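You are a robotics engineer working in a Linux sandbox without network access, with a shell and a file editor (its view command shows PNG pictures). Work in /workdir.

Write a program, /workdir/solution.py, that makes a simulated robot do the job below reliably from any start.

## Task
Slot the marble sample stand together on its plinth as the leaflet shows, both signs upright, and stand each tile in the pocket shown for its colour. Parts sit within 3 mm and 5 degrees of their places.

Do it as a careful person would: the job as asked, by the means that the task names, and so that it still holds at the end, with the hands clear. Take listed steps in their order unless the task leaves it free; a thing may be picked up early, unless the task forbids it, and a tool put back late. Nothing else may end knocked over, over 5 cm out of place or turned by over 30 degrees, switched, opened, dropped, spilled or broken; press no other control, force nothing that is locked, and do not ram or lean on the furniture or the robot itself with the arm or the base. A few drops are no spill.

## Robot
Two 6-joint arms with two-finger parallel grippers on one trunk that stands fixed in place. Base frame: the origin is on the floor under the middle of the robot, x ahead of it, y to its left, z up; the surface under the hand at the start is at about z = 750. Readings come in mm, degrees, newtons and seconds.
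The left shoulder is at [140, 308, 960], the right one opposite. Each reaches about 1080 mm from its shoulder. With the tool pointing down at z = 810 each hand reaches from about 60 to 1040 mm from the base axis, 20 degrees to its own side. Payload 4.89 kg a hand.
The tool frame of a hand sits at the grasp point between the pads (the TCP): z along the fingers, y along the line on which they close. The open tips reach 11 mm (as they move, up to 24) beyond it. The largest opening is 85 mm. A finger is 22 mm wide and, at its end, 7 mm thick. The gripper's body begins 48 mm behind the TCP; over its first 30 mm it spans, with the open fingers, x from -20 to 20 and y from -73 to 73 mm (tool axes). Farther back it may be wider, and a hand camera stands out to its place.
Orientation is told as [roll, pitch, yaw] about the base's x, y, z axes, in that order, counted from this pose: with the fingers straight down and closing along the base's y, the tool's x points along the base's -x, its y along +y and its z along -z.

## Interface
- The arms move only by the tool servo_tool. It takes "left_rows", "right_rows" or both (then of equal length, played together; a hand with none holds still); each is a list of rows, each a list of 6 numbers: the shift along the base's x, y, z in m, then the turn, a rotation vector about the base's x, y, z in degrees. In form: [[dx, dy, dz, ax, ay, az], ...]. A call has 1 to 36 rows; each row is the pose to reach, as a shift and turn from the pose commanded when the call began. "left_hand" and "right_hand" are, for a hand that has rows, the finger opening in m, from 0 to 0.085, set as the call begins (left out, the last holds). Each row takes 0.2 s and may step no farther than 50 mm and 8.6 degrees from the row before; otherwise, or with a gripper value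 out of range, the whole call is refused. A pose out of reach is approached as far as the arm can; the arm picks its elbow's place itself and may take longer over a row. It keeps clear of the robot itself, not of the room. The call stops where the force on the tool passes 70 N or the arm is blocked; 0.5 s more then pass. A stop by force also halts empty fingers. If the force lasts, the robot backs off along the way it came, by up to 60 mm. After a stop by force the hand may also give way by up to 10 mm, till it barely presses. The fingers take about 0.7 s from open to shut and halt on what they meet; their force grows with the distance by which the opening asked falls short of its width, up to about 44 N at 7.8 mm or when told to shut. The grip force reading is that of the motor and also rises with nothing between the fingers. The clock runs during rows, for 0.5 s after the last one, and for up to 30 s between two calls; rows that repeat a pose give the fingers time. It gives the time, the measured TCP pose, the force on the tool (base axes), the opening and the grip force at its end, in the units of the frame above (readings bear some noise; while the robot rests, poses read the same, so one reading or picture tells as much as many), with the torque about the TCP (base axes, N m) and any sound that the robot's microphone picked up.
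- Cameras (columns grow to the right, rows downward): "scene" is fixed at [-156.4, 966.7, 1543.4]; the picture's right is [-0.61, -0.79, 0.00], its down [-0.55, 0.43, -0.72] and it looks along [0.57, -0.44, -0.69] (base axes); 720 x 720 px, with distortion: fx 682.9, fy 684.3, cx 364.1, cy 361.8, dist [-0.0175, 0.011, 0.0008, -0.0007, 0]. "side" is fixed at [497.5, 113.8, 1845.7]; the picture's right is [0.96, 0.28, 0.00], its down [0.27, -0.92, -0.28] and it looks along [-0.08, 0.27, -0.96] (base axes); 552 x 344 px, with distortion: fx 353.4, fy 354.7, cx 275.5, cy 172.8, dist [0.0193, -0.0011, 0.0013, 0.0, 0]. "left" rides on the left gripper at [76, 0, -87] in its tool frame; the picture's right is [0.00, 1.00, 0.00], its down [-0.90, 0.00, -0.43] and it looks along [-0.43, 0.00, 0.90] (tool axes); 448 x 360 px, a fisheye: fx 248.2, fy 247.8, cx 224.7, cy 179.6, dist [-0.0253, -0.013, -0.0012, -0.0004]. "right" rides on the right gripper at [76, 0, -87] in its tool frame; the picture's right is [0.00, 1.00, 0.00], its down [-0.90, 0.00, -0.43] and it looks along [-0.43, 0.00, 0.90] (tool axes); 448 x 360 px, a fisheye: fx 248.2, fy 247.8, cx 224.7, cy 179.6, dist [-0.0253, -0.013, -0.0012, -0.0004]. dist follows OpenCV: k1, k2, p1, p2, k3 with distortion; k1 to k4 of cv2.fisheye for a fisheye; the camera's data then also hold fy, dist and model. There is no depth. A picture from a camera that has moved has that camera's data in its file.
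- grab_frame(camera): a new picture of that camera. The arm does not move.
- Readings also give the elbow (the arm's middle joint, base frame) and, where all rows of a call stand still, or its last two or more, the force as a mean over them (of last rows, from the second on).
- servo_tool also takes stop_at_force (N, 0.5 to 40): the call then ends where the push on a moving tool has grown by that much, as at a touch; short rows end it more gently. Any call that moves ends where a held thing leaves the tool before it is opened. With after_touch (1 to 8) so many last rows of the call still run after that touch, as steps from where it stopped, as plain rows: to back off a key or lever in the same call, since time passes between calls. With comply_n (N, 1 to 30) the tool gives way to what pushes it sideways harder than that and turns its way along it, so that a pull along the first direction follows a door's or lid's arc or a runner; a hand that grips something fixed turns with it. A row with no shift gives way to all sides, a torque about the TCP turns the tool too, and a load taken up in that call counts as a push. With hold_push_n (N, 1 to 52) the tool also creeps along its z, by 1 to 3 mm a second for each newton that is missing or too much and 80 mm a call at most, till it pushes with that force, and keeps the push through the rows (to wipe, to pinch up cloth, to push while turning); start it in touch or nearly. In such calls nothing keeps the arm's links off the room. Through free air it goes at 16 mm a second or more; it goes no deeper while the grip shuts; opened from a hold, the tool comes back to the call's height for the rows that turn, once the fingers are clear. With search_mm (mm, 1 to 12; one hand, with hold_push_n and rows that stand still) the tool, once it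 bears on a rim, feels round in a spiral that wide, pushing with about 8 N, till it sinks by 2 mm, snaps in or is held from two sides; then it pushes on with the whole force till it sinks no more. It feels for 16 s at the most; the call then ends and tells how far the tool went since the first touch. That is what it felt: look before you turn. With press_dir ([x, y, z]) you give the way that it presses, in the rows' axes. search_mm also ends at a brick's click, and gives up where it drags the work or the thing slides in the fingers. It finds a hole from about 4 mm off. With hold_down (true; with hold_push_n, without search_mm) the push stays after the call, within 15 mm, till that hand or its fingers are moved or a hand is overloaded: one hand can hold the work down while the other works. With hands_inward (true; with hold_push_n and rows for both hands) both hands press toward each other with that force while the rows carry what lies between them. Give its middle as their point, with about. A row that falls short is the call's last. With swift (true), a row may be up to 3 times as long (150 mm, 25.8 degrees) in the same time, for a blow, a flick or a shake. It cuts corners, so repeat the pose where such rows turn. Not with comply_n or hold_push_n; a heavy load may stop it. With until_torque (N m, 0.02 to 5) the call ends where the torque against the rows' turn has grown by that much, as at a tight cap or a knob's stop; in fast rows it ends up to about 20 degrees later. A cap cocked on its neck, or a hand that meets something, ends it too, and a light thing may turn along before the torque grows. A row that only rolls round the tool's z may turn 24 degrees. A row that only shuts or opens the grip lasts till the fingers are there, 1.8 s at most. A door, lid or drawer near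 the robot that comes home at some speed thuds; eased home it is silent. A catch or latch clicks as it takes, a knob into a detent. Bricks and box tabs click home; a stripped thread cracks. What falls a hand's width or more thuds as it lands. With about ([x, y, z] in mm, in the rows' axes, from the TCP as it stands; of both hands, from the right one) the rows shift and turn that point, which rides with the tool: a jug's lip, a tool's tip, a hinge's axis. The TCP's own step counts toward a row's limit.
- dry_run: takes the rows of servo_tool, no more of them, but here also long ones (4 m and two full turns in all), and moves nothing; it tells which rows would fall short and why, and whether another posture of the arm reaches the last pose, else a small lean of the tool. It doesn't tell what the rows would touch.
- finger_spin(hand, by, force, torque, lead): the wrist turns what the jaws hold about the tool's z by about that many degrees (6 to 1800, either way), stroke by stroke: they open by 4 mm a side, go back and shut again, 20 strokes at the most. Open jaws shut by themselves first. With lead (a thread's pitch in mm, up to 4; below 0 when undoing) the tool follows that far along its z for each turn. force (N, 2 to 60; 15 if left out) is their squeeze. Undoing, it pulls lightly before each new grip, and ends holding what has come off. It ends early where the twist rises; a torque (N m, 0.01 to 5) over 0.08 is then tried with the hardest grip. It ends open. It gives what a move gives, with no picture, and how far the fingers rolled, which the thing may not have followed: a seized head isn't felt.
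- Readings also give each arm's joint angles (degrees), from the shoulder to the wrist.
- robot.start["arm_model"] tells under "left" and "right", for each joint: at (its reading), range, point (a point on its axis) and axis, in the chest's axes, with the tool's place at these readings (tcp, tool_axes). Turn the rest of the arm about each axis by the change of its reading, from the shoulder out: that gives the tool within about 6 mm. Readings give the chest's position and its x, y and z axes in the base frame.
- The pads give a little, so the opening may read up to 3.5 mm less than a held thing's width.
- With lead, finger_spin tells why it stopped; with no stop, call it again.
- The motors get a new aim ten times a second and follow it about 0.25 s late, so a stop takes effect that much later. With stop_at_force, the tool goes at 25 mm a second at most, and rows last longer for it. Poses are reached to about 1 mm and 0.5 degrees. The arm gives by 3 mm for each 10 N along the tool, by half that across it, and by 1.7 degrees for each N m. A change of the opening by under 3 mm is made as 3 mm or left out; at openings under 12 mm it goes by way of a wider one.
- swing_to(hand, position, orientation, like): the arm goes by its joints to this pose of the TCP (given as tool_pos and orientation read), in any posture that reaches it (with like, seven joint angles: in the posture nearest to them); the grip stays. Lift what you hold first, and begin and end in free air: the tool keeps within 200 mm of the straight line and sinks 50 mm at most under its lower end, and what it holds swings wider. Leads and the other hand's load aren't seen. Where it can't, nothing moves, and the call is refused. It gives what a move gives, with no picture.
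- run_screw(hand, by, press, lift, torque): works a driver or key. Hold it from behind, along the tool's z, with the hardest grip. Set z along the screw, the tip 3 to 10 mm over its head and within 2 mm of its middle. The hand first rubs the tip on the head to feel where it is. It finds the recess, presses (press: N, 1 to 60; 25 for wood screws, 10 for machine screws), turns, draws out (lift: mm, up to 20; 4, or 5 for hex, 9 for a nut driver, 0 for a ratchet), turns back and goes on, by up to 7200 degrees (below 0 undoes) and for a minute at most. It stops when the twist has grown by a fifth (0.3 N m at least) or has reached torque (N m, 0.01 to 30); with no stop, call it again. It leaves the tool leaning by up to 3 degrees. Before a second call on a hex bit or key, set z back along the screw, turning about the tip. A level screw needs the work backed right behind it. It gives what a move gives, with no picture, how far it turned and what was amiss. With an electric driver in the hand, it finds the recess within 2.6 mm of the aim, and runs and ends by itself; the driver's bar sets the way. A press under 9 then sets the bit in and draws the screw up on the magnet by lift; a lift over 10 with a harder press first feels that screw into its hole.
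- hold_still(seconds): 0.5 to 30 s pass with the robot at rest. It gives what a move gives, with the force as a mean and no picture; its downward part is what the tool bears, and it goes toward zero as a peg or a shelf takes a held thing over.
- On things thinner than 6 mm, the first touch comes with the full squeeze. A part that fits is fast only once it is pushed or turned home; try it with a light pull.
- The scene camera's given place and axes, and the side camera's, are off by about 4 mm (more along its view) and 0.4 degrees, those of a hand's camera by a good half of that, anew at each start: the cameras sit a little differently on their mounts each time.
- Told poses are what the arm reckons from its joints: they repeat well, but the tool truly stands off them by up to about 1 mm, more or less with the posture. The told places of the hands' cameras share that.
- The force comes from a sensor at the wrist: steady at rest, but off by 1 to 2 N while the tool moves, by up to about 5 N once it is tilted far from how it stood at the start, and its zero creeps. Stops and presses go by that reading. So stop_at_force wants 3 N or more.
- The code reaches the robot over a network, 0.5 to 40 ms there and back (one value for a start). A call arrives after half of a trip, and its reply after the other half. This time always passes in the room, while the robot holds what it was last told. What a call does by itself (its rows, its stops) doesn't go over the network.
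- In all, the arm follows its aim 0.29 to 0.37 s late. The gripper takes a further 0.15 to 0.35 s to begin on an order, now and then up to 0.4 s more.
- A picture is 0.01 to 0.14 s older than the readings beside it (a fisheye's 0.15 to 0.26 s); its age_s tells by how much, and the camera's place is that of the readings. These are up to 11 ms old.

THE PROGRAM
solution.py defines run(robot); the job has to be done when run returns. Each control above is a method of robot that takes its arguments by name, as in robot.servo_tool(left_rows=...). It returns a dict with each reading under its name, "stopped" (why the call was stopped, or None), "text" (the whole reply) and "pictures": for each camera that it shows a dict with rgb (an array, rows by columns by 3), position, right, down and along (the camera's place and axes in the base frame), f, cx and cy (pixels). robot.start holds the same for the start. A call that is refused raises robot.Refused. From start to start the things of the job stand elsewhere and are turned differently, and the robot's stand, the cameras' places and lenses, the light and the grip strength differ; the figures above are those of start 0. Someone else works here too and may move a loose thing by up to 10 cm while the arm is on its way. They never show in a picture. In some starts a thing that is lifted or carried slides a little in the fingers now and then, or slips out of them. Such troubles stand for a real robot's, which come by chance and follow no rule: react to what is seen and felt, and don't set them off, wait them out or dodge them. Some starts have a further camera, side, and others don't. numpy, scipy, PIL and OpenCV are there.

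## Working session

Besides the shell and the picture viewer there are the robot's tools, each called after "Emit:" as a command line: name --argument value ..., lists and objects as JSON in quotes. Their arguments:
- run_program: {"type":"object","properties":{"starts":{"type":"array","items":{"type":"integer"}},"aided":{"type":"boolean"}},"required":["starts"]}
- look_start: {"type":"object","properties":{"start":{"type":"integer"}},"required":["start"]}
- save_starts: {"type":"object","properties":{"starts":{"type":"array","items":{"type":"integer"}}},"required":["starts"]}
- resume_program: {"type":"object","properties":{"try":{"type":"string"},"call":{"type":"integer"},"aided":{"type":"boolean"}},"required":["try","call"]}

Start 0 reads:
time: 0.0
left_tool_pos: [432.5, 520.8, 1065.4]
left_orientation: [0.0, -0.1, 0.1]
left_contact_force: [0.0, 0.0, 0.0]
left_moment: [0.0, 0.0, 0.0]
left_grip_width: 85.2
left_gripper_force: 0.1
left_joint angles: [-35.5, -17.3, 0.0, 115.9, 98.7, 89.9, -35.5]
left_elbow: [-39.1, 340.8, 1366.0]
right_tool_pos: [560.0, 10.6, 1086.8]
right_orientation: [0.1, 0.0, 0.0]
right_contact_force: [0.0, 0.0, 0.0]
right_moment: [0.0, 0.0, 0.0]
right_grip_width: 85.2
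right_gripper_force: 0.1
right_joint angles: [29.0, 21.4, 0.0, 72.6, 94.1, 89.9, 29.0]
right_elbow: [192.1, -339.0, 1356.0]
chest position: [0.0, -0.1, 960.1]
chest axes: [[1.0, -0.0002, 0.0], [0.0002, 1.0, 0.0], [0.0, 0.0, 1.0]]
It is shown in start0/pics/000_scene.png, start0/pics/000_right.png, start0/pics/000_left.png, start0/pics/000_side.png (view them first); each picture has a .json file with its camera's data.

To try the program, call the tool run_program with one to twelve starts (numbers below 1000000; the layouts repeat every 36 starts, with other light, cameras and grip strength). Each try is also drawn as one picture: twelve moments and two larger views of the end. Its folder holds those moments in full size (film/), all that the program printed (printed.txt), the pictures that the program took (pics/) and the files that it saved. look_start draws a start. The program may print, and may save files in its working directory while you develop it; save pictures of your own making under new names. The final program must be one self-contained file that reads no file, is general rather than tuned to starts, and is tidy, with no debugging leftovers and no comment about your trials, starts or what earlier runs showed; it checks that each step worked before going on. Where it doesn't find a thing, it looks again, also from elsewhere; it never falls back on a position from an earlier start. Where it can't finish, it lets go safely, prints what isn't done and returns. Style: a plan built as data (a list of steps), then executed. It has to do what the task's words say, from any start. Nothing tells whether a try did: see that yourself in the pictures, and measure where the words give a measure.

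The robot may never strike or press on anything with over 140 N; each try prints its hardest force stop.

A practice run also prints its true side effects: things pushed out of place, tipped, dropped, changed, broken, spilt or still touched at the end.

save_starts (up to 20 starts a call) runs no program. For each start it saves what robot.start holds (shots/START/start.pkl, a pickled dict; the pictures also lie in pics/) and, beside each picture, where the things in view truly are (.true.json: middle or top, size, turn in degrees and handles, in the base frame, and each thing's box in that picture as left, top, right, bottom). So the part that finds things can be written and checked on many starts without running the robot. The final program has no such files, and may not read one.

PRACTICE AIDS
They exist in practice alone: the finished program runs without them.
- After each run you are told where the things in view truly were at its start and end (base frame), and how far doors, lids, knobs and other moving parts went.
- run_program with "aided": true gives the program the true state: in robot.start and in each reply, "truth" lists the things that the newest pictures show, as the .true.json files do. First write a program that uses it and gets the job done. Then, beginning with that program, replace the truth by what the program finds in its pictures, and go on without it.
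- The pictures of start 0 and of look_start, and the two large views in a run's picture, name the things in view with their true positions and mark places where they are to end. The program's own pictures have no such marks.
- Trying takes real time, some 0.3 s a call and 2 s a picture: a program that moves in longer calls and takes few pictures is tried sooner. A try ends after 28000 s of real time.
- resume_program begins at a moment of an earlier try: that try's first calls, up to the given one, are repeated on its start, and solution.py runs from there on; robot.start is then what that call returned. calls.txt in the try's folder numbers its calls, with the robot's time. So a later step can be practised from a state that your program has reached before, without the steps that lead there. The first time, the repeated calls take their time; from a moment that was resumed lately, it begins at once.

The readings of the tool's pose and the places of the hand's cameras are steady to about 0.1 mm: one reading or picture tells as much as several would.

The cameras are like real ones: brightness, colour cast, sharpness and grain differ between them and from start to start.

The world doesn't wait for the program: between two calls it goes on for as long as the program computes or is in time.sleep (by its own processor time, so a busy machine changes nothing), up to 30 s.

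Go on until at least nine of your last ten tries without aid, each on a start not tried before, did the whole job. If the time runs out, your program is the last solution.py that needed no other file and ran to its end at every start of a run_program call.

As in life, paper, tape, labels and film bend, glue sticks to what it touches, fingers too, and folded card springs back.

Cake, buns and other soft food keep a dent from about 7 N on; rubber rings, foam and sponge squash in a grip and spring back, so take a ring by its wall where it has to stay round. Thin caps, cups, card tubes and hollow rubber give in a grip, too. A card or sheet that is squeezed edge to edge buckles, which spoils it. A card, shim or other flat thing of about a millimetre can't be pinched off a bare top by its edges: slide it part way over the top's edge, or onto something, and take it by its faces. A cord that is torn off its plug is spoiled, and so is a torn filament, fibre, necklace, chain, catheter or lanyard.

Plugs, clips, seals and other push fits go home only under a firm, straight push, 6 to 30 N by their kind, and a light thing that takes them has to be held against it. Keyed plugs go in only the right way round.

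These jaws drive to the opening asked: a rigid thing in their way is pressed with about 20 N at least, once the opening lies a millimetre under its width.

```bash
cd /workdir && ls -laR . | head -50 && cat start0/pics/*.json; nproc; free -g; python3 -V
```

```text
.:
total 16
drwxr-xr-x  4 agent agent 4096 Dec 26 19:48 .
drwxr-xr-x 22 root  root  4096 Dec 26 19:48 ..
drwxr-xr-x  2 agent agent 4096 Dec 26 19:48 pics
drwxr-xr-x  3 agent agent 4096 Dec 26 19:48 start0

./pics:
total 8
drwxr-xr-x 2 agent agent 4096 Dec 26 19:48 .
drwxr-xr-x 4 agent agent 4096 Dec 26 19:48 ..

./start0:
total 12
drwxr-xr-x 3 agent agent 4096 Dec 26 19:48 .
drwxr-xr-x 4 agent agent 4096 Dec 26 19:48 ..
drwxr-xr-x 2 agent agent 4096 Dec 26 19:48 pics

./start0/pics:
total 1528
drwxr-xr-x 2 agent agent   4096 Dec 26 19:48 .
drwxr-xr-x 3 agent agent   4096 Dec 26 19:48 ..
-rw-r--r-- 1 agent agent    270 Jan  1  1970 000_left.json
-rw-r--r-- 1 agent agent 278706 Jan  1  1970 000_left.png
-rw-r--r-- 1 agent agent    269 Jan  1  1970 000_right.json
-rw-r--r-- 1 agent agent 248431 Jan  1  1970 000_right.png
-rw-r--r-- 1 agent agent    274 Jan  1  1970 000_scene.json
-rw-r--r-- 1 agent agent 696849 Jan  1  1970 000_scene.png
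-rw-r--r-- 1 agent agent    269 Jan  1  1970 000_side.json
-rw-r--r-- 1 agent agent 303940 Jan  1  1970 000_side.png
{"position": [356.6, 522.0, 1151.6], "right": [-0.0022, 1.0, 0.001], "down": [0.9019, 0.0015, 0.4318], "along": [0.4318, 0.0019, -0.9019], "f": 248.2, "cx": 224.7, "cy": 179.6, "fy": 247.8, "dist": [-0.0253, -0.013, -0.0012, -0.0004], "model": "fisheye", "age_s": 0.178}{"position": [484.7, 9.6, 1173.7], "right": [-0.0004, 1.0, 0.0026], "down": [0.9028, -0.0007, 0.4301], "along": [0.4301, 0.0025, -0.9028], "f": 248.2, "cx": 224.7, "cy": 179.6, "fy": 247.8, "dist": [-0.0253, -0.013, -0.0012, -0.0004], "model": "fisheye", "age_s": 0.21}{"position": [-156.4, 966.7, 1543.4], "right": [-0.6144, -0.789, 0.0], "down": [-0.5481, 0.4268, -0.7193], "along": [0.5676, -0.442, -0.6947], "f": 682.9, "cx": 364.1, "cy": 361.8, "fy": 684.3, "dist": [-0.0175, 0.011, 0.0008, -0.0007, 0], "model": "radial", "age_s": 0.051}{"position": [497.5, 113.8, 1845.7], "right": [0.9606, 0.278, 0.0], "down": [0.2668, -0.9217, -0.2817], "along": [-0.0783, 0.2706, -0.9595], "f": 353.4, "cx": 275.5, "cy": 172.8, "fy": 354.7, "dist": [0.0193, -0.0011, 0.0013, 0.0, 0], "model": "radial", "age_s": 0.088}2
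               total        used        free      shared  buff/cache   available
Mem:               3           0           3           0           0           3
Swap:              0           0           0
Python 3.13.15
```

View /workdir/start0/pics/000_scene.png

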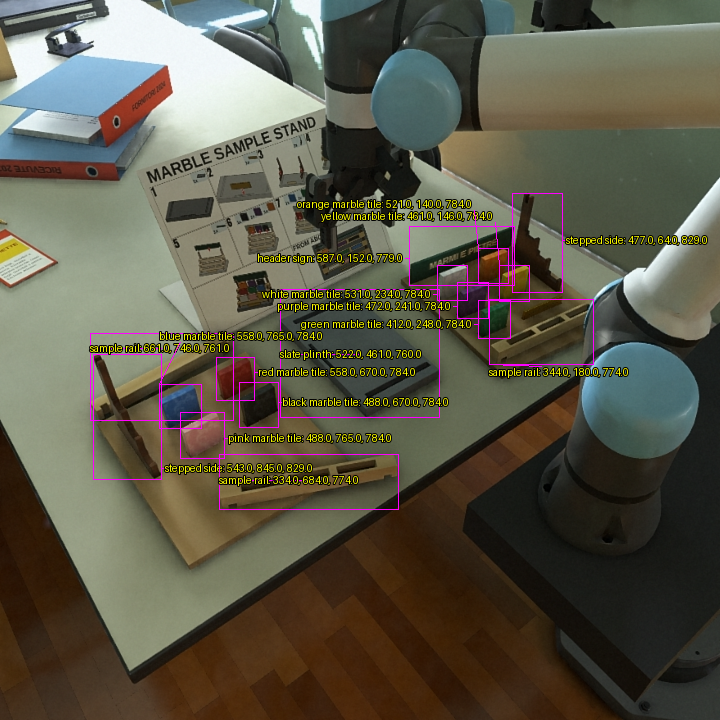

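View /workdir/start0/pics/000_right.png

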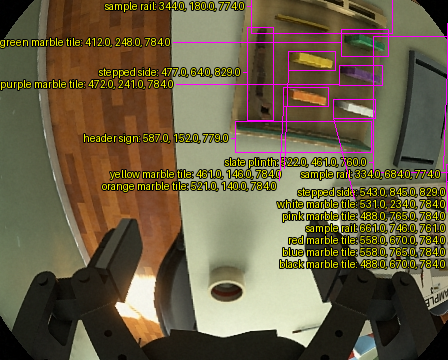

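View /workdir/start0/pics/000_left.png

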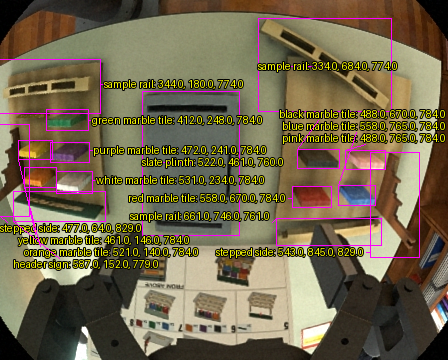

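View /workdir/start0/pics/000_side.png

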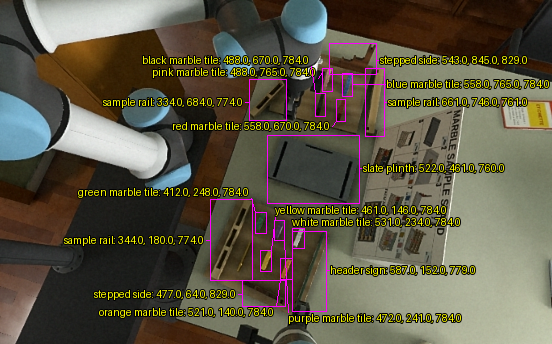

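Emit:
save_starts --starts '[0,1,2,3,4,5,6,7,8,9,10,11,12,13,14,15,16,17,18,19]'

```text
shots/0: start.pkl, pics/000_scene.true.json, pics/000_right.true.json, pics/000_left.true.json, pics/000_side.true.json
shots/1: start.pkl, pics/000_scene.true.json, pics/000_right.true.json, pics/000_left.true.json, pics/000_side.true.json
shots/2: start.pkl, pics/000_scene.true.json, pics/000_right.true.json, pics/000_left.true.json, pics/000_side.true.json
shots/3: start.pkl, pics/000_scene.true.json, pics/000_right.true.json, pics/000_left.true.json, pics/000_side.true.json
shots/4: start.pkl, pics/000_scene.true.json, pics/000_right.true.json, pics/000_left.true.json, pics/000_side.true.json
shots/5: start.pkl, pics/000_scene.true.json, pics/000_right.true.json, pics/000_left.true.json, pics/000_side.true.json
shots/6: start.pkl, pics/000_scene.true.json, pics/000_right.true.json, pics/000_left.true.json, pics/000_side.true.json
shots/7: start.pkl, pics/000_scene.true.json, pics/000_right.true.json, pics/000_left.true.json, pics/000_side.true.json
shots/8: start.pkl, pics/000_scene.true.json, pics/000_right.true.json, pics/000_left.true.json, pics/000_side.true.json
shots/9: start.pkl, pics/000_scene.true.json, pics/000_right.true.json, pics/000_left.true.json, pics/000_side.true.json
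shots/10: start.pkl, pics/000_scene.true.json, pics/000_right.true.json, pics/000_left.true.json, pics/000_side.true.json
shots/11: start.pkl, pics/000_scene.true.json, pics/000_right.true.json, pics/000_left.true.json, pics/000_side.true.json
shots/12: start.pkl, pics/000_scene.true.json, pics/000_right.true.json, pics/000_left.true.json, pics/000_side.true.json
shots/13: start.pkl, pics/000_scene.true.json, pics/000_right.true.json, pics/000_left.true.json, pics/000_side.true.json
shots/14: start.pkl, pics/000_scene.true.json, pics/000_right.true.json, pics/000_left.true.json, pics/000_side.true.json
shots/15: start.pkl, pics/000_scene.true.json, pics/000_right.true.json, pics/000_left.true.json, pics/000_side.true.json
shots/16: start.pkl, pics/000_scene.true.json, pics/000_right.true.json, pics/000_left.true.json, pics/000_side.true.json
shots/17: start.pkl, pics/000_scene.true.json, pics/000_right.true.json, pics/000_left.true.json, pics/000_side.true.json
shots/18: start.pkl, pics/000_scene.true.json, pics/000_right.true.json, pics/000_left.true.json, pics/000_side.true.json
shots/19: start.pkl, pics/000_scene.true.json, pics/000_right.true.json, pics/000_left.true.json, pics/000_side.true.json
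```

```bash
cd /workdir && ls -la shots/0 shots/0/pics && cat shots/0/pics/000_scene.true.json; echo; python3 -c "
import pickle
d=pickle.load(open('shots/0/start.pkl','rb'))
for k,v in d.items():
    if k=='pictures':
        for c,p in v.items(): print(c,{a:(b if a!='rgb' else b.shape) for a,b in p.items()})
    else: print(k,v)
"; pip list 2>/dev/null
```

```text
shots/0:
total 3040
drwxr-xr-x  3 agent agent    4096 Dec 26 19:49 .
drwxr-xr-x 22 agent agent    4096 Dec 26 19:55 ..
drwxr-xr-x  2 agent agent    4096 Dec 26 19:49 pics
-rw-r--r--  1 agent agent 3097997 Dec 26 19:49 start.pkl

shots/0/pics:
total 1516
drwxr-xr-x 2 agent agent   4096 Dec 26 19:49 .
drwxr-xr-x 3 agent agent   4096 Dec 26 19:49 ..
-rw-r--r-- 1 agent agent    270 Jan  1  1970 000_left.json
-rw-r--r-- 1 agent agent 267978 Jan  1  1970 000_left.png
-rw-r--r-- 1 agent agent   2796 Jan  1  1970 000_left.true.json
-rw-r--r-- 1 agent agent    269 Jan  1  1970 000_right.json
-rw-r--r-- 1 agent agent 236962 Jan  1  1970 000_right.png
-rw-r--r-- 1 agent agent   2799 Jan  1  1970 000_right.true.json
-rw-r--r-- 1 agent agent    274 Jan  1  1970 000_scene.json
-rw-r--r-- 1 agent agent 706655 Jan  1  1970 000_scene.png
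-rw-r--r-- 1 agent agent   2810 Jan  1  1970 000_scene.true.json
-rw-r--r-- 1 agent agent    269 Jan  1  1970 000_side.json
-rw-r--r-- 1 agent agent 294272 Jan  1  1970 000_side.png
-rw-r--r-- 1 agent agent   2802 Jan  1  1970 000_side.true.json
{"time_s": 0.0, "things": [{"name": "slate plinth", "centre": [522.0, 461.0, 760.0], "size": [260.0, 147.0, 20.0], "yaw": 178.0, "tilt": 0, "foot_top_z": [750.0, 770.0], "box": [280, 289, 439, 417]}, {"name": "stepped side", "centre": [543.0, 845.0, 829.0], "size": [10.0, 125.0, 150.0], "yaw": -90.0, "tilt": 0, "foot_top_z": [754.0, 904.0], "box": [93, 354, 161, 479]}, {"name": "stepped side", "centre": [477.0, 64.0, 829.0], "size": [10.0, 125.0, 150.0], "yaw": -97.0, "tilt": 0, "foot_top_z": [754.0, 904.0], "box": [512, 193, 562, 292]}, {"name": "sample rail", "centre": [334.0, 684.0, 774.0], "size": [244.0, 22.0, 25.0], "yaw": -115.0, "tilt": 0, "foot_top_z": [762.0, 787.0], "box": [219, 454, 398, 509]}, {"name": "white marble tile", "centre": [531.0, 234.0, 784.0], "size": [54.0, 12.0, 60.0], "yaw": -97.0, "tilt": 0, "foot_top_z": [754.0, 814.0], "box": [437, 265, 467, 300]}, {"name": "pink marble tile", "centre": [488.0, 765.0, 784.0], "size": [54.0, 12.0, 60.0], "yaw": -90.0, "tilt": 0, "foot_top_z": [754.0, 814.0], "box": [180, 412, 224, 458]}, {"name": "yellow marble tile", "centre": [461.0, 146.0, 784.0], "size": [54.0, 12.0, 60.0], "yaw": -97.0, "tilt": 0, "foot_top_z": [754.0, 814.0], "box": [499, 265, 529, 301]}, {"name": "sample rail", "centre": [661.0, 746.0, 761.0], "size": [244.0, 22.0, 25.0], "yaw": 94.0, "tilt": 90, "foot_top_z": [750.0, 772.0], "box": [90, 333, 233, 420]}, {"name": "red marble tile", "centre": [558.0, 670.0, 784.0], "size": [54.0, 12.0, 60.0], "yaw": -90.0, "tilt": 0, "foot_top_z": [754.0, 814.0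], "box": [216, 357, 254, 400]}, {"name": "green marble tile", "centre": [412.0, 248.0, 784.0], "size": [54.0, 12.0, 60.0], "yaw": -97.0, "tilt": 0, "foot_top_z": [754.0, 814.0], "box": [478, 300, 510, 338]}, {"name": "blue marble tile", "centre": [558.0, 765.0, 784.0], "size": [54.0, 12.0, 60.0], "yaw": -90.0, "tilt": 0, "foot_top_z": [754.0, 814.0], "box": [159, 384, 201, 428]}, {"name": "sample rail", "centre": [344.0, 180.0, 774.0], "size": [244.0, 22.0, 25.0], "yaw": -97.0, "tilt": 0, "foot_top_z": [762.0, 787.0], "box": [489, 299, 593, 364]}, {"name": "orange marble tile", "centre": [521.0, 140.0, 784.0], "size": [54.0, 12.0, 60.0], "yaw": -97.0, "tilt": 0, "foot_top_z": [754.0, 814.0], "box": [478, 248, 508, 283]}, {"name": "purple marble tile", "centre": [472.0, 241.0, 784.0], "size": [54.0, 12.0, 60.0], "yaw": -97.0, "tilt": 0, "foot_top_z": [754.0, 814.0], "box": [457, 282, 488, 318]}, {"name": "black marble tile", "centre": [488.0, 670.0, 784.0], "size": [54.0, 12.0, 60.0], "yaw": -90.0, "tilt": 0, "foot_top_z": [754.0, 814.0], "box": [239, 382, 278, 427]}, {"name": "header sign", "centre": [587.0, 152.0, 779.0], "size": [244.0, 6.0, 50.0], "yaw": -97.0, "tilt": 0, "foot_top_z": [754.0, 804.0], "box": [409, 226, 514, 285]}]}
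stopped None
text time: 0.0
left_tool_pos: [432.5, 520.8, 1065.4]
left_orientation: [0.0, -0.1, 0.1]
left_contact_force: [0.0, 0.0, 0.0]
left_moment: [0.0, 0.0, 0.0]
left_grip_width: 85.2
left_gripper_force: 0.1
left_joint angles: [-35.5, -17.3, 0.0, 115.9, 98.7, 89.9, -35.5]
left_elbow: [-39.1, 340.8, 1366.0]
right_tool_pos: [560.0, 10.6, 1086.8]
right_orientation: [0.1, 0.0, 0.0]
right_contact_force: [0.0, 0.0, 0.0]
right_moment: [0.0, 0.0, 0.0]
right_grip_width: 85.2
right_gripper_force: 0.1
right_joint angles: [29.0, 21.4, 0.0, 72.6, 94.1, 89.9, 29.0]
right_elbow: [192.1, -339.0, 1356.0]
chest position: [0.0, -0.1, 960.1]
chest axes: [[1.0, -0.0002, 0.0], [0.0002, 1.0, 0.0], [0.0, 0.0, 1.0]]
time 0.0
left_tool_pos [432.5, 520.8, 1065.4]
left_orientation [0.0, -0.1, 0.1]
left_contact_force [0.0, 0.0, 0.0]
left_moment [0.0, 0.0, 0.0]
left_grip_width 85.2
left_gripper_force 0.1
left_joint angles [-35.5, -17.3, 0.0, 115.9, 98.7, 89.9, -35.5]
left_elbow [-39.1, 340.8, 1366.0]
right_tool_pos [560.0, 10.6, 1086.8]
right_orientation [0.1, 0.0, 0.0]
right_contact_force [0.0, 0.0, 0.0]
right_moment [0.0, 0.0, 0.0]
right_grip_width 85.2
right_gripper_force 0.1
right_joint angles [29.0, 21.4, 0.0, 72.6, 94.1, 89.9, 29.0]
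right_elbow [192.1, -339.0, 1356.0]
chest position [0.0, -0.1, 960.1]
chest axes [[1.0, -0.0002, 0.0], [0.0002, 1.0, 0.0], [0.0, 0.0, 1.0]]
scene {'position': array([-156.4,  966.7, 1543.4]), 'right': array([-0.6144, -0.789 ,  0.    ]), 'down': array([-0.5481,  0.4268, -0.7193]), 'along': array([ 0.5676, -0.442 , -0.6947]), 'f': 682.9, 'cx': 364.1, 'cy': 361.8, 'fy': 684.3, 'dist': array([-0.0175,  0.011 ,  0.0008, -0.0007,  0.    ]), 'model': 'radial', 'age_s': 0.051, 'rgb': (720, 720, 3)}
right {'position': array([ 484.7,    9.6, 1173.7]), 'right': array([-4.0e-04,  1.0e+00,  2.6e-03]), 'down': array([ 9.028e-01, -7.000e-04,  4.301e-01]), 'along': array([ 0.4301,  0.0025, -0.9028]), 'f': 248.2, 'cx': 224.7, 'cy': 179.6, 'fy': 247.8, 'dist': array([-0.0253, -0.013 , -0.0012, -0.0004]), 'model': 'fisheye', 'age_s': 0.21, 'rgb': (360, 448, 3)}
left {'position': array([ 356.6,  522. , 1151.6]), 'right': array([-0.0022,  1.    ,  0.001 ]), 'down': array([0.9019, 0.0015, 0.4318]), 'along': array([ 0.4318,  0.0019, -0.9019]), 'f': 248.2, 'cx': 224.7, 'cy': 179.6, 'fy': 247.8, 'dist': array([-0.0253, -0.013 , -0.0012, -0.0004]), 'model': 'fisheye', 'age_s': 0.178, 'rgb': (360, 448, 3)}
side {'position': array([ 497.5,  113.8, 1845.7]), 'right': array([0.9606, 0.278 , 0.    ]), 'down': array([ 0.2668, -0.9217, -0.2817]), 'along': array([-0.0783,  0.2706, -0.9595]), 'f': 353.4, 'cx': 275.5, 'cy': 172.8, 'fy': 354.7, 'dist': array([ 0.0193, -0.0011,  0.0013,  0.    ,  0.    ]), 'model': 'radial', 'age_s': 0.088, 'rgb': (344, 552, 3)}
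arm_model {'left': {'at': [-35.54, -17.3, 0.0, 115.92, 98.71, 89.9, -35.46], 'range': [[-170.0, 170.0], [-95.0, 112.0], [0.0, 0.0], [2.0, 164.0], [-66.0, 273.0], [-170.0, 170.0], [-175.0, 175.0]], 'point': [[60.0, 420.0, 0.0], [140.2, 307.7, 0.0], [140.2, 307.7, 0.0], [-38.8, 340.8, 405.8], [276.6, 566.1, 347.1], [350.4, 462.8, 347.1], [432.0, 520.9, 247.2]], 'axis': [[0.0, 0.0, -1.0], [-0.5813, 0.8137, 0.0], [0.0, 0.0, 0.0], [-0.5813, 0.8137, 0.0], [0.5813, -0.8137, 0.0], [0.8137, 0.5813, 0.0018], [-0.0024, 0.0004, 1.0]], 'slides': [False, False, False, False, False, False, False], 'tcp': [432.4, 520.8, 105.2], 'tool_axes': [[-1.0, -0.0016, -0.0024], [-0.0016, 1.0, -0.0004], [0.0024, -0.0004, -1.0]]}, 'right': {'at': [28.99, 21.36, 0.0, 72.63, 94.05, 89.94, 29.01], 'range': [[-170.0, 170.0], [-95.0, 112.0], [0.0, 0.0], [2.0, 164.0], [-66.0, 273.0], [-170.0, 170.0], [-175.0, 175.0]], 'point': [[60.0, -420.0, 0.0], [-6.9, -299.3, 0.0], [-6.9, -299.3, 0.0], [192.0, -338.9, 395.8], [534.1, -149.4, 368.5], [472.5, -38.3, 368.5], [560.1, 10.3, 268.6]], 'axis': [[0.0, 0.0, 1.0], [-0.4846, 0.8747, 0.0], [0.0, 0.0, 0.0], [-0.4846, 0.8747, 0.0], [0.4846, -0.8747, 0.0], [-0.8747, -0.4846, -0.0011], [0.0005, 0.0014, -1.0]], 'slides': [False, False, False, False, False, False, False], 'tcp': [560.1, 10.5, 126.6], 'tool_axes': [[-1.0, 0.0005, -0.0005], [0.0005, 1.0, 0.0014], [0.0005, 0.0014, -1.0]]}}
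```

View /workdir/shots/0/pics/000_scene.png

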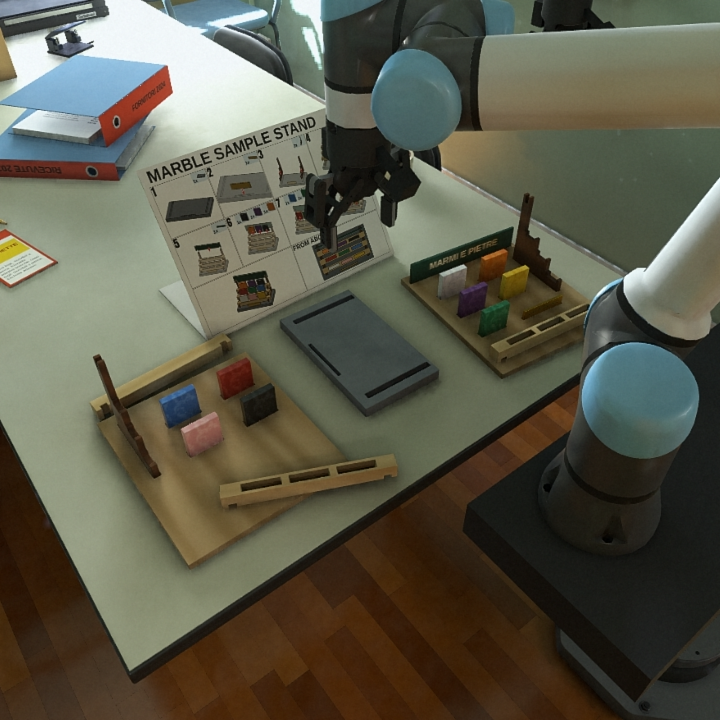

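```bash
cd /workdir && mkdir -p v && python3 -c "
from PIL import Image
for g in range(5):
    im=Image.new('RGB',(1440,1440))
    for i in range(4):
        s=g*4+i
        a=Image.open(f'shots/{s}/pics/000_scene.png'); print(s,a.size)
        im.paste(a.resize((720,720)),((i%2)*720,(i//2)*720))
    im.save(f'v/g{g}.png')
"; python3 -c "
import json,glob
for s in range(20):
    T={}
    for f in glob.glob(f'shots/{s}/pics/*.true.json'):
        for t in json.load(open(f))['things']:
            T[(t['name'],tuple(t['centre']))]=t
    print('---',s)
    for k in sorted(T):
        t=T[k]
        if 'tile' in t['name'] and t['tilt']==0 and s>1: continue
        print('  ',t['name'],t['centre'],t['size'],t['yaw'],t['tilt'],t['foot_top_z'])
"
```

```text
0 (720, 720)
1 (720, 720)
2 (720, 720)
3 (720, 720)
4 (720, 720)
5 (720, 720)
6 (720, 720)
7 (720, 720)
8 (720, 720)
9 (720, 720)
10 (720, 720)
11 (720, 720)
12 (720, 720)
13 (720, 720)
14 (720, 720)
15 (720, 720)
16 (720, 720)
17 (720, 720)
18 (720, 720)
19 (720, 720)
--- 0
   black marble tile [488.0, 670.0, 784.0] [54.0, 12.0, 60.0] -90.0 0 [754.0, 814.0]
   blue marble tile [558.0, 765.0, 784.0] [54.0, 12.0, 60.0] -90.0 0 [754.0, 814.0]
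   green marble tile [412.0, 248.0, 784.0] [54.0, 12.0, 60.0] -97.0 0 [754.0, 814.0]
   header sign [587.0, 152.0, 779.0] [244.0, 6.0, 50.0] -97.0 0 [754.0, 804.0]
   orange marble tile [521.0, 140.0, 784.0] [54.0, 12.0, 60.0] -97.0 0 [754.0, 814.0]
   pink marble tile [488.0, 765.0, 784.0] [54.0, 12.0, 60.0] -90.0 0 [754.0, 814.0]
   purple marble tile [472.0, 241.0, 784.0] [54.0, 12.0, 60.0] -97.0 0 [754.0, 814.0]
   red marble tile [558.0, 670.0, 784.0] [54.0, 12.0, 60.0] -90.0 0 [754.0, 814.0]
   sample rail [334.0, 684.0, 774.0] [244.0, 22.0, 25.0] -115.0 0 [762.0, 787.0]
   sample rail [344.0, 180.0, 774.0] [244.0, 22.0, 25.0] -97.0 0 [762.0, 787.0]
   sample rail [661.0, 746.0, 761.0] [244.0, 22.0, 25.0] 94.0 90 [750.0, 772.0]
   slate plinth [522.0, 461.0, 760.0] [260.0, 147.0, 20.0] 178.0 0 [750.0, 770.0]
   stepped side [477.0, 64.0, 829.0] [10.0, 125.0, 150.0] -97.0 0 [754.0, 904.0]
   stepped side [543.0, 845.0, 829.0] [10.0, 125.0, 150.0] -90.0 0 [754.0, 904.0]
   white marble tile [531.0, 234.0, 784.0] [54.0, 12.0, 60.0] -97.0 0 [754.0, 814.0]
   yellow marble tile [461.0, 146.0, 784.0] [54.0, 12.0, 60.0] -97.0 0 [754.0, 814.0]
--- 1
   black marble tile [873.0, 82.0, 784.0] [54.0, 12.0, 60.0] -134.0 0 [754.0, 814.0]
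   blue marble tile [989.0, 103.0, 784.0] [54.0, 12.0, 60.0] -134.0 0 [754.0, 814.0]
   green marble tile [536.0, -196.0, 784.0] [54.0, 12.0, 60.0] -137.0 0 [754.0, 814.0]
   header sign [607.0, -383.0, 779.0] [244.0, 6.0, 50.0] -137.0 0 [754.0, 804.0]
   orange marble tile [548.0, -349.0, 784.0] [54.0, 12.0, 60.0] -137.0 0 [754.0, 814.0]
   pink marble tile [938.0, 151.0, 784.0] [54.0, 12.0, 60.0] -134.0 0 [754.0, 814.0]
   purple marble tile [577.0, -240.0, 784.0] [54.0, 12.0, 60.0] -137.0 0 [754.0, 814.0]
   red marble tile [924.0, 34.0, 784.0] [54.0, 12.0, 60.0] -134.0 0 [754.0, 814.0]
   sample rail [391.0, -221.0, 774.0] [244.0, 22.0, 25.0] -138.0 0 [762.0, 787.0]
   sample rail [834.0, 223.0, 774.0] [244.0, 22.0, 25.0] -134.0 0 [762.0, 787.0]
   sample rail [906.0, 211.0, 774.0] [244.0, 22.0, 25.0] 54.0 0 [762.0, 787.0]
   slate plinth [750.0, -103.0, 760.0] [260.0, 147.0, 20.0] -133.0 0 [750.0, 770.0]
   stepped side [466.0, -378.0, 829.0] [10.0, 125.0, 150.0] -137.0 0 [754.0, 904.0]
   stepped side [1033.0, 171.0, 829.0] [10.0, 125.0, 150.0] -134.0 0 [754.0, 904.0]
   white marble tile [618.0, -284.0, 784.0] [54.0, 12.0, 60.0] -137.0 0 [754.0, 814.0]
   yellow marble tile [507.0, -305.0, 784.0] [54.0, 12.0, 60.0] -137.0 0 [754.0, 814.0]
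--- 2
   header sign [708.0, 105.0, 779.0] [244.0, 6.0, 50.0] -90.0 0 [754.0, 804.0]
   sample rail [402.0, 195.0, 761.0] [244.0, 22.0, 25.0] 86.0 90 [750.0, 772.0]
   sample rail [452.0, 693.0, 774.0] [244.0, 22.0, 25.0] 86.0 0 [762.0, 787.0]
   sample rail [501.0, 697.0, 774.0] [244.0, 22.0, 25.0] -93.0 0 [762.0, 787.0]
   slate plinth [647.0, 391.0, 760.0] [260.0, 147.0, 20.0] 94.0 0 [750.0, 770.0]
   stepped side [608.0, 5.0, 829.0] [10.0, 125.0, 150.0] -90.0 0 [754.0, 904.0]
   stepped side [629.0, 792.0, 829.0] [10.0, 125.0, 150.0] -93.0 0 [754.0, 904.0]
--- 3
   header sign [600.0, 108.0, 779.0] [244.0, 6.0, 50.0] -89.0 0 [754.0, 804.0]
   sample rail [327.0, 771.0, 772.0] [244.0, 22.0, 25.0] 101.0 12 [750.0, 794.0]
   sample rail [351.0, 189.0, 774.0] [244.0, 22.0, 25.0] 102.0 0 [762.0, 787.0]
   sample rail [422.0, 693.0, 774.0] [244.0, 22.0, 25.0] -97.0 0 [762.0, 787.0]
   slate plinth [513.0, 389.0, 760.0] [260.0, 147.0, 20.0] -90.0 0 [750.0, 770.0]
   stepped side [502.0, 6.0, 829.0] [10.0, 125.0, 150.0] -89.0 0 [754.0, 904.0]
   stepped side [557.0, 777.0, 829.0] [10.0, 125.0, 150.0] -97.0 0 [754.0, 904.0]
--- 4
   header sign [563.0, 262.0, 779.0] [244.0, 6.0, 50.0] -90.0 0 [754.0, 804.0]
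   sample rail [313.0, 845.0, 774.0] [244.0, 22.0, 25.0] -90.0 0 [762.0, 787.0]
   sample rail [331.0, 160.0, 774.0] [244.0, 22.0, 25.0] -88.0 0 [762.0, 787.0]
   sample rail [370.0, 845.0, 774.0] [244.0, 22.0, 25.0] -90.0 0 [762.0, 787.0]
   slate plinth [458.0, 555.0, 760.0] [260.0, 147.0, 20.0] -100.0 0 [750.0, 770.0]
   stepped side [463.0, 161.0, 829.0] [10.0, 125.0, 150.0] -90.0 0 [754.0, 904.0]
   stepped side [493.0, 945.0, 829.0] [10.0, 125.0, 150.0] -90.0 0 [754.0, 904.0]
--- 5
   header sign [646.0, -285.0, 779.0] [244.0, 6.0, 50.0] -135.0 0 [754.0, 804.0]
   sample rail [472.0, -112.0, 774.0] [244.0, 22.0, 25.0] -135.0 0 [762.0, 787.0]
   sample rail [856.0, 332.0, 774.0] [244.0, 22.0, 25.0] -136.0 0 [762.0, 787.0]
   sample rail [895.0, 291.0, 774.0] [244.0, 22.0, 25.0] -136.0 0 [762.0, 787.0]
   slate plinth [772.0, -10.0, 760.0] [260.0, 147.0, 20.0] -132.0 0 [750.0, 770.0]
   stepped side [504.0, -285.0, 829.0] [10.0, 125.0, 150.0] -135.0 0 [754.0, 904.0]
   stepped side [1053.0, 271.0, 829.0] [10.0, 125.0, 150.0] -136.0 0 [754.0, 904.0]
--- 6
   header sign [662.0, 152.0, 779.0] [244.0, 6.0, 50.0] -91.0 0 [754.0, 804.0]
   sample rail [374.0, 236.0, 773.0] [244.0, 22.0, 25.0] -116.0 10 [750.0, 796.0]
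   sample rail [384.0, 690.0, 774.0] [244.0, 22.0, 25.0] 95.0 0 [762.0, 787.0]
   sample rail [462.0, 770.0, 774.0] [244.0, 22.0, 25.0] -99.0 0 [762.0, 787.0]
   slate plinth [598.0, 443.0, 760.0] [260.0, 147.0, 20.0] -83.0 0 [750.0, 770.0]
   stepped side [561.0, 53.0, 829.0] [10.0, 125.0, 150.0] -91.0 0 [754.0, 904.0]
   stepped side [599.0, 849.0, 829.0] [10.0, 125.0, 150.0] -99.0 0 [754.0, 904.0]
--- 7
   header sign [633.0, 92.0, 779.0] [244.0, 6.0, 50.0] -89.0 0 [754.0, 804.0]
   sample rail [374.0, 6.0, 774.0] [244.0, 22.0, 25.0] -96.0 0 [762.0, 787.0]
   sample rail [383.0, 774.0, 774.0] [244.0, 22.0, 25.0] 58.0 0 [762.0, 787.0]
   sample rail [451.0, 710.0, 774.0] [244.0, 22.0, 25.0] -104.0 0 [762.0, 787.0]
   slate plinth [560.0, 402.0, 760.0] [260.0, 147.0, 20.0] -12.0 0 [750.0, 770.0]
   stepped side [534.0, -9.0, 829.0] [10.0, 125.0, 150.0] -89.0 0 [754.0, 904.0]
   stepped side [595.0, 777.0, 829.0] [10.0, 125.0, 150.0] -104.0 0 [754.0, 904.0]
--- 8
   header sign [608.0, 155.0, 779.0] [244.0, 6.0, 50.0] -90.0 0 [754.0, 804.0]
   sample rail [339.0, 844.0, 774.0] [244.0, 22.0, 25.0] 81.0 0 [762.0, 787.0]
   sample rail [340.0, 144.0, 774.0] [244.0, 22.0, 25.0] 70.0 0 [762.0, 787.0]
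   sample rail [416.0, 743.0, 774.0] [244.0, 22.0, 25.0] -88.0 0 [762.0, 787.0]
   slate plinth [495.0, 451.0, 760.0] [260.0, 147.0, 20.0] -103.0 0 [750.0, 770.0]
   stepped side [508.0, 55.0, 829.0] [10.0, 125.0, 150.0] -90.0 0 [754.0, 904.0]
   stepped side [535.0, 848.0, 829.0] [10.0, 125.0, 150.0] -88.0 0 [754.0, 904.0]
--- 9
   header sign [597.0, -394.0, 779.0] [244.0, 6.0, 50.0] -134.0 0 [754.0, 804.0]
   sample rail [469.0, -170.0, 774.0] [244.0, 22.0, 25.0] -127.0 0 [762.0, 787.0]
   sample rail [832.0, 239.0, 774.0] [244.0, 22.0, 25.0] -157.0 0 [762.0, 787.0]
   sample rail [902.0, 201.0, 774.0] [244.0, 22.0, 25.0] -143.0 0 [762.0, 787.0]
   slate plinth [734.0, -104.0, 760.0] [260.0, 147.0, 20.0] -141.0 0 [750.0, 770.0]
   stepped side [455.0, -396.0, 829.0] [10.0, 125.0, 150.0] -134.0 0 [754.0, 904.0]
   stepped side [1056.0, 162.0, 829.0] [10.0, 125.0, 150.0] -143.0 0 [754.0, 904.0]
--- 10
   header sign [593.0, 186.0, 779.0] [244.0, 6.0, 50.0] -93.0 0 [754.0, 804.0]
   sample rail [329.0, 275.0, 774.0] [244.0, 22.0, 25.0] 63.0 0 [762.0, 787.0]
   sample rail [331.0, 677.0, 774.0] [244.0, 22.0, 25.0] 88.0 0 [762.0, 787.0]
   sample rail [399.0, 794.0, 774.0] [244.0, 22.0, 25.0] -83.0 0 [762.0, 787.0]
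   slate plinth [507.0, 501.0, 760.0] [260.0, 147.0, 20.0] -86.0 0 [750.0, 770.0]
   stepped side [487.0, 92.0, 829.0] [10.0, 125.0, 150.0] -93.0 0 [754.0, 904.0]
   stepped side [510.0, 908.0, 829.0] [10.0, 125.0, 150.0] -83.0 0 [754.0, 904.0]
--- 11
   header sign [596.0, -328.0, 779.0] [244.0, 6.0, 50.0] -137.0 0 [754.0, 804.0]
   sample rail [422.0, -95.0, 773.0] [244.0, 22.0, 25.0] 65.0 11 [750.0, 796.0]
   sample rail [852.0, 292.0, 774.0] [244.0, 22.0, 25.0] -135.0 0 [762.0, 787.0]
   sample rail [892.0, 251.0, 774.0] [244.0, 22.0, 25.0] -135.0 0 [762.0, 787.0]
   slate plinth [758.0, -35.0, 760.0] [260.0, 147.0, 20.0] 105.0 0 [750.0, 770.0]
   stepped side [455.0, -323.0, 829.0] [10.0, 125.0, 150.0] -137.0 0 [754.0, 904.0]
   stepped side [1050.0, 235.0, 829.0] [10.0, 125.0, 150.0] -135.0 0 [754.0, 904.0]
--- 12
   header sign [622.0, -384.0, 779.0] [244.0, 6.0, 50.0] -133.0 0 [754.0, 804.0]
   sample rail [447.0, -166.0, 774.0] [244.0, 22.0, 25.0] -161.0 0 [762.0, 787.0]
   sample rail [884.0, 287.0, 774.0] [244.0, 22.0, 25.0] -111.0 0 [762.0, 787.0]
   sample rail [894.0, 179.0, 774.0] [244.0, 22.0, 25.0] -135.0 0 [762.0, 787.0]
   slate plinth [757.0, -107.0, 760.0] [260.0, 147.0, 20.0] -129.0 0 [750.0, 770.0]
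   stepped side [481.0, -388.0, 829.0] [10.0, 125.0, 150.0] -133.0 0 [754.0, 904.0]
   stepped side [1051.0, 162.0, 829.0] [10.0, 125.0, 150.0] -135.0 0 [754.0, 904.0]
--- 13
   header sign [608.0, -373.0, 779.0] [244.0, 6.0, 50.0] -127.0 0 [754.0, 804.0]
   sample rail [417.0, -215.0, 774.0] [244.0, 22.0, 25.0] 63.0 0 [762.0, 787.0]
   sample rail [854.0, 200.0, 774.0] [244.0, 22.0, 25.0] -135.0 0 [762.0, 787.0]
   sample rail [894.0, 159.0, 774.0] [244.0, 22.0, 25.0] -135.0 0 [762.0, 787.0]
   slate plinth [741.0, -97.0, 760.0] [260.0, 147.0, 20.0] -127.0 0 [750.0, 770.0]
   stepped side [468.0, -392.0, 829.0] [10.0, 125.0, 150.0] -127.0 0 [754.0, 904.0]
   stepped side [1052.0, 143.0, 829.0] [10.0, 125.0, 150.0] -135.0 0 [754.0, 904.0]
--- 14
   header sign [606.0, 159.0, 779.0] [244.0, 6.0, 50.0] -83.0 0 [754.0, 804.0]
   sample rail [321.0, 771.0, 774.0] [244.0, 22.0, 25.0] 78.0 0 [762.0, 787.0]
   sample rail [378.0, 189.0, 774.0] [244.0, 22.0, 25.0] 96.0 0 [762.0, 787.0]
   sample rail [410.0, 750.0, 774.0] [244.0, 22.0, 25.0] -90.0 0 [762.0, 787.0]
   slate plinth [495.0, 460.0, 760.0] [260.0, 147.0, 20.0] -92.0 0 [750.0, 770.0]
   stepped side [520.0, 47.0, 829.0] [10.0, 125.0, 150.0] -83.0 0 [754.0, 904.0]
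   stepped side [534.0, 850.0, 829.0] [10.0, 125.0, 150.0] -90.0 0 [754.0, 904.0]
--- 15
   header sign [555.0, 137.0, 779.0] [244.0, 6.0, 50.0] -94.0 0 [754.0, 804.0]
   sample rail [290.0, 774.0, 774.0] [244.0, 22.0, 25.0] -98.0 0 [762.0, 787.0]
   sample rail [295.0, 137.0, 774.0] [244.0, 22.0, 25.0] 97.0 0 [762.0, 787.0]
   sample rail [346.0, 767.0, 774.0] [244.0, 22.0, 25.0] -98.0 0 [762.0, 787.0]
   slate plinth [453.0, 443.0, 760.0] [260.0, 147.0, 20.0] -97.0 0 [750.0, 770.0]
   stepped side [448.0, 44.0, 829.0] [10.0, 125.0, 150.0] -94.0 0 [754.0, 904.0]
   stepped side [481.0, 849.0, 829.0] [10.0, 125.0, 150.0] -98.0 0 [754.0, 904.0]
--- 16
   header sign [646.0, -214.0, 779.0] [244.0, 6.0, 50.0] -135.0 0 [754.0, 804.0]
   sample rail [402.0, -46.0, 773.0] [244.0, 22.0, 25.0] -112.0 10 [750.0, 795.0]
   sample rail [866.0, 414.0, 774.0] [244.0, 22.0, 25.0] -140.0 0 [762.0, 787.0]
   sample rail [974.0, 440.0, 774.0] [244.0, 22.0, 25.0] -138.0 0 [762.0, 787.0]
   slate plinth [766.0, 34.0, 760.0] [260.0, 147.0, 20.0] 145.0 0 [750.0, 770.0]
   stepped side [504.0, -214.0, 829.0] [10.0, 125.0, 150.0] -135.0 0 [754.0, 904.0]
   stepped side [1058.0, 341.0, 829.0] [10.0, 125.0, 150.0] -140.0 0 [754.0, 904.0]
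--- 17
   header sign [611.0, 197.0, 779.0] [244.0, 6.0, 50.0] -91.0 0 [754.0, 804.0]
   sample rail [357.0, 790.0, 774.0] [244.0, 22.0, 25.0] -91.0 0 [762.0, 787.0]
   sample rail [376.0, 277.0, 774.0] [244.0, 22.0, 25.0] 96.0 0 [762.0, 787.0]
   sample rail [414.0, 789.0, 774.0] [244.0, 22.0, 25.0] -91.0 0 [762.0, 787.0]
   slate plinth [508.0, 505.0, 760.0] [260.0, 147.0, 20.0] -86.0 0 [750.0, 770.0]
   stepped side [509.0, 99.0, 829.0] [10.0, 125.0, 150.0] -91.0 0 [754.0, 904.0]
   stepped side [538.0, 888.0, 829.0] [10.0, 125.0, 150.0] -91.0 0 [754.0, 904.0]
--- 18
   header sign [555.0, 206.0, 779.0] [244.0, 6.0, 50.0] -90.0 0 [754.0, 804.0]
   sample rail [247.0, 731.0, 761.0] [244.0, 22.0, 25.0] 93.0 90 [750.0, 772.0]
   sample rail [310.0, 204.0, 774.0] [244.0, 22.0, 25.0] -90.0 0 [762.0, 787.0]
   sample rail [370.0, 795.0, 774.0] [244.0, 22.0, 25.0] -90.0 0 [762.0, 787.0]
   slate plinth [452.0, 453.0, 760.0] [260.0, 147.0, 20.0] -168.0 0 [750.0, 770.0]
   stepped side [456.0, 105.0, 829.0] [10.0, 125.0, 150.0] -90.0 0 [754.0, 904.0]
   stepped side [493.0, 895.0, 829.0] [10.0, 125.0, 150.0] -90.0 0 [754.0, 904.0]
--- 19
   header sign [703.0, 88.0, 779.0] [244.0, 6.0, 50.0] -95.0 0 [754.0, 804.0]
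   sample rail [420.0, 774.0, 773.0] [244.0, 22.0, 25.0] -104.0 14 [750.0, 795.0]
   sample rail [459.0, 108.0, 774.0] [244.0, 22.0, 25.0] -95.0 0 [762.0, 787.0]
   sample rail [523.0, 697.0, 774.0] [244.0, 22.0, 25.0] -88.0 0 [762.0, 787.0]
   slate plinth [613.0, 409.0, 760.0] [260.0, 147.0, 20.0] -39.0 0 [750.0, 770.0]
   stepped side [595.0, -3.0, 829.0] [10.0, 125.0, 150.0] -95.0 0 [754.0, 904.0]
   stepped side [642.0, 801.0, 829.0] [10.0, 125.0, 150.0] -88.0 0 [754.0, 904.0]
```

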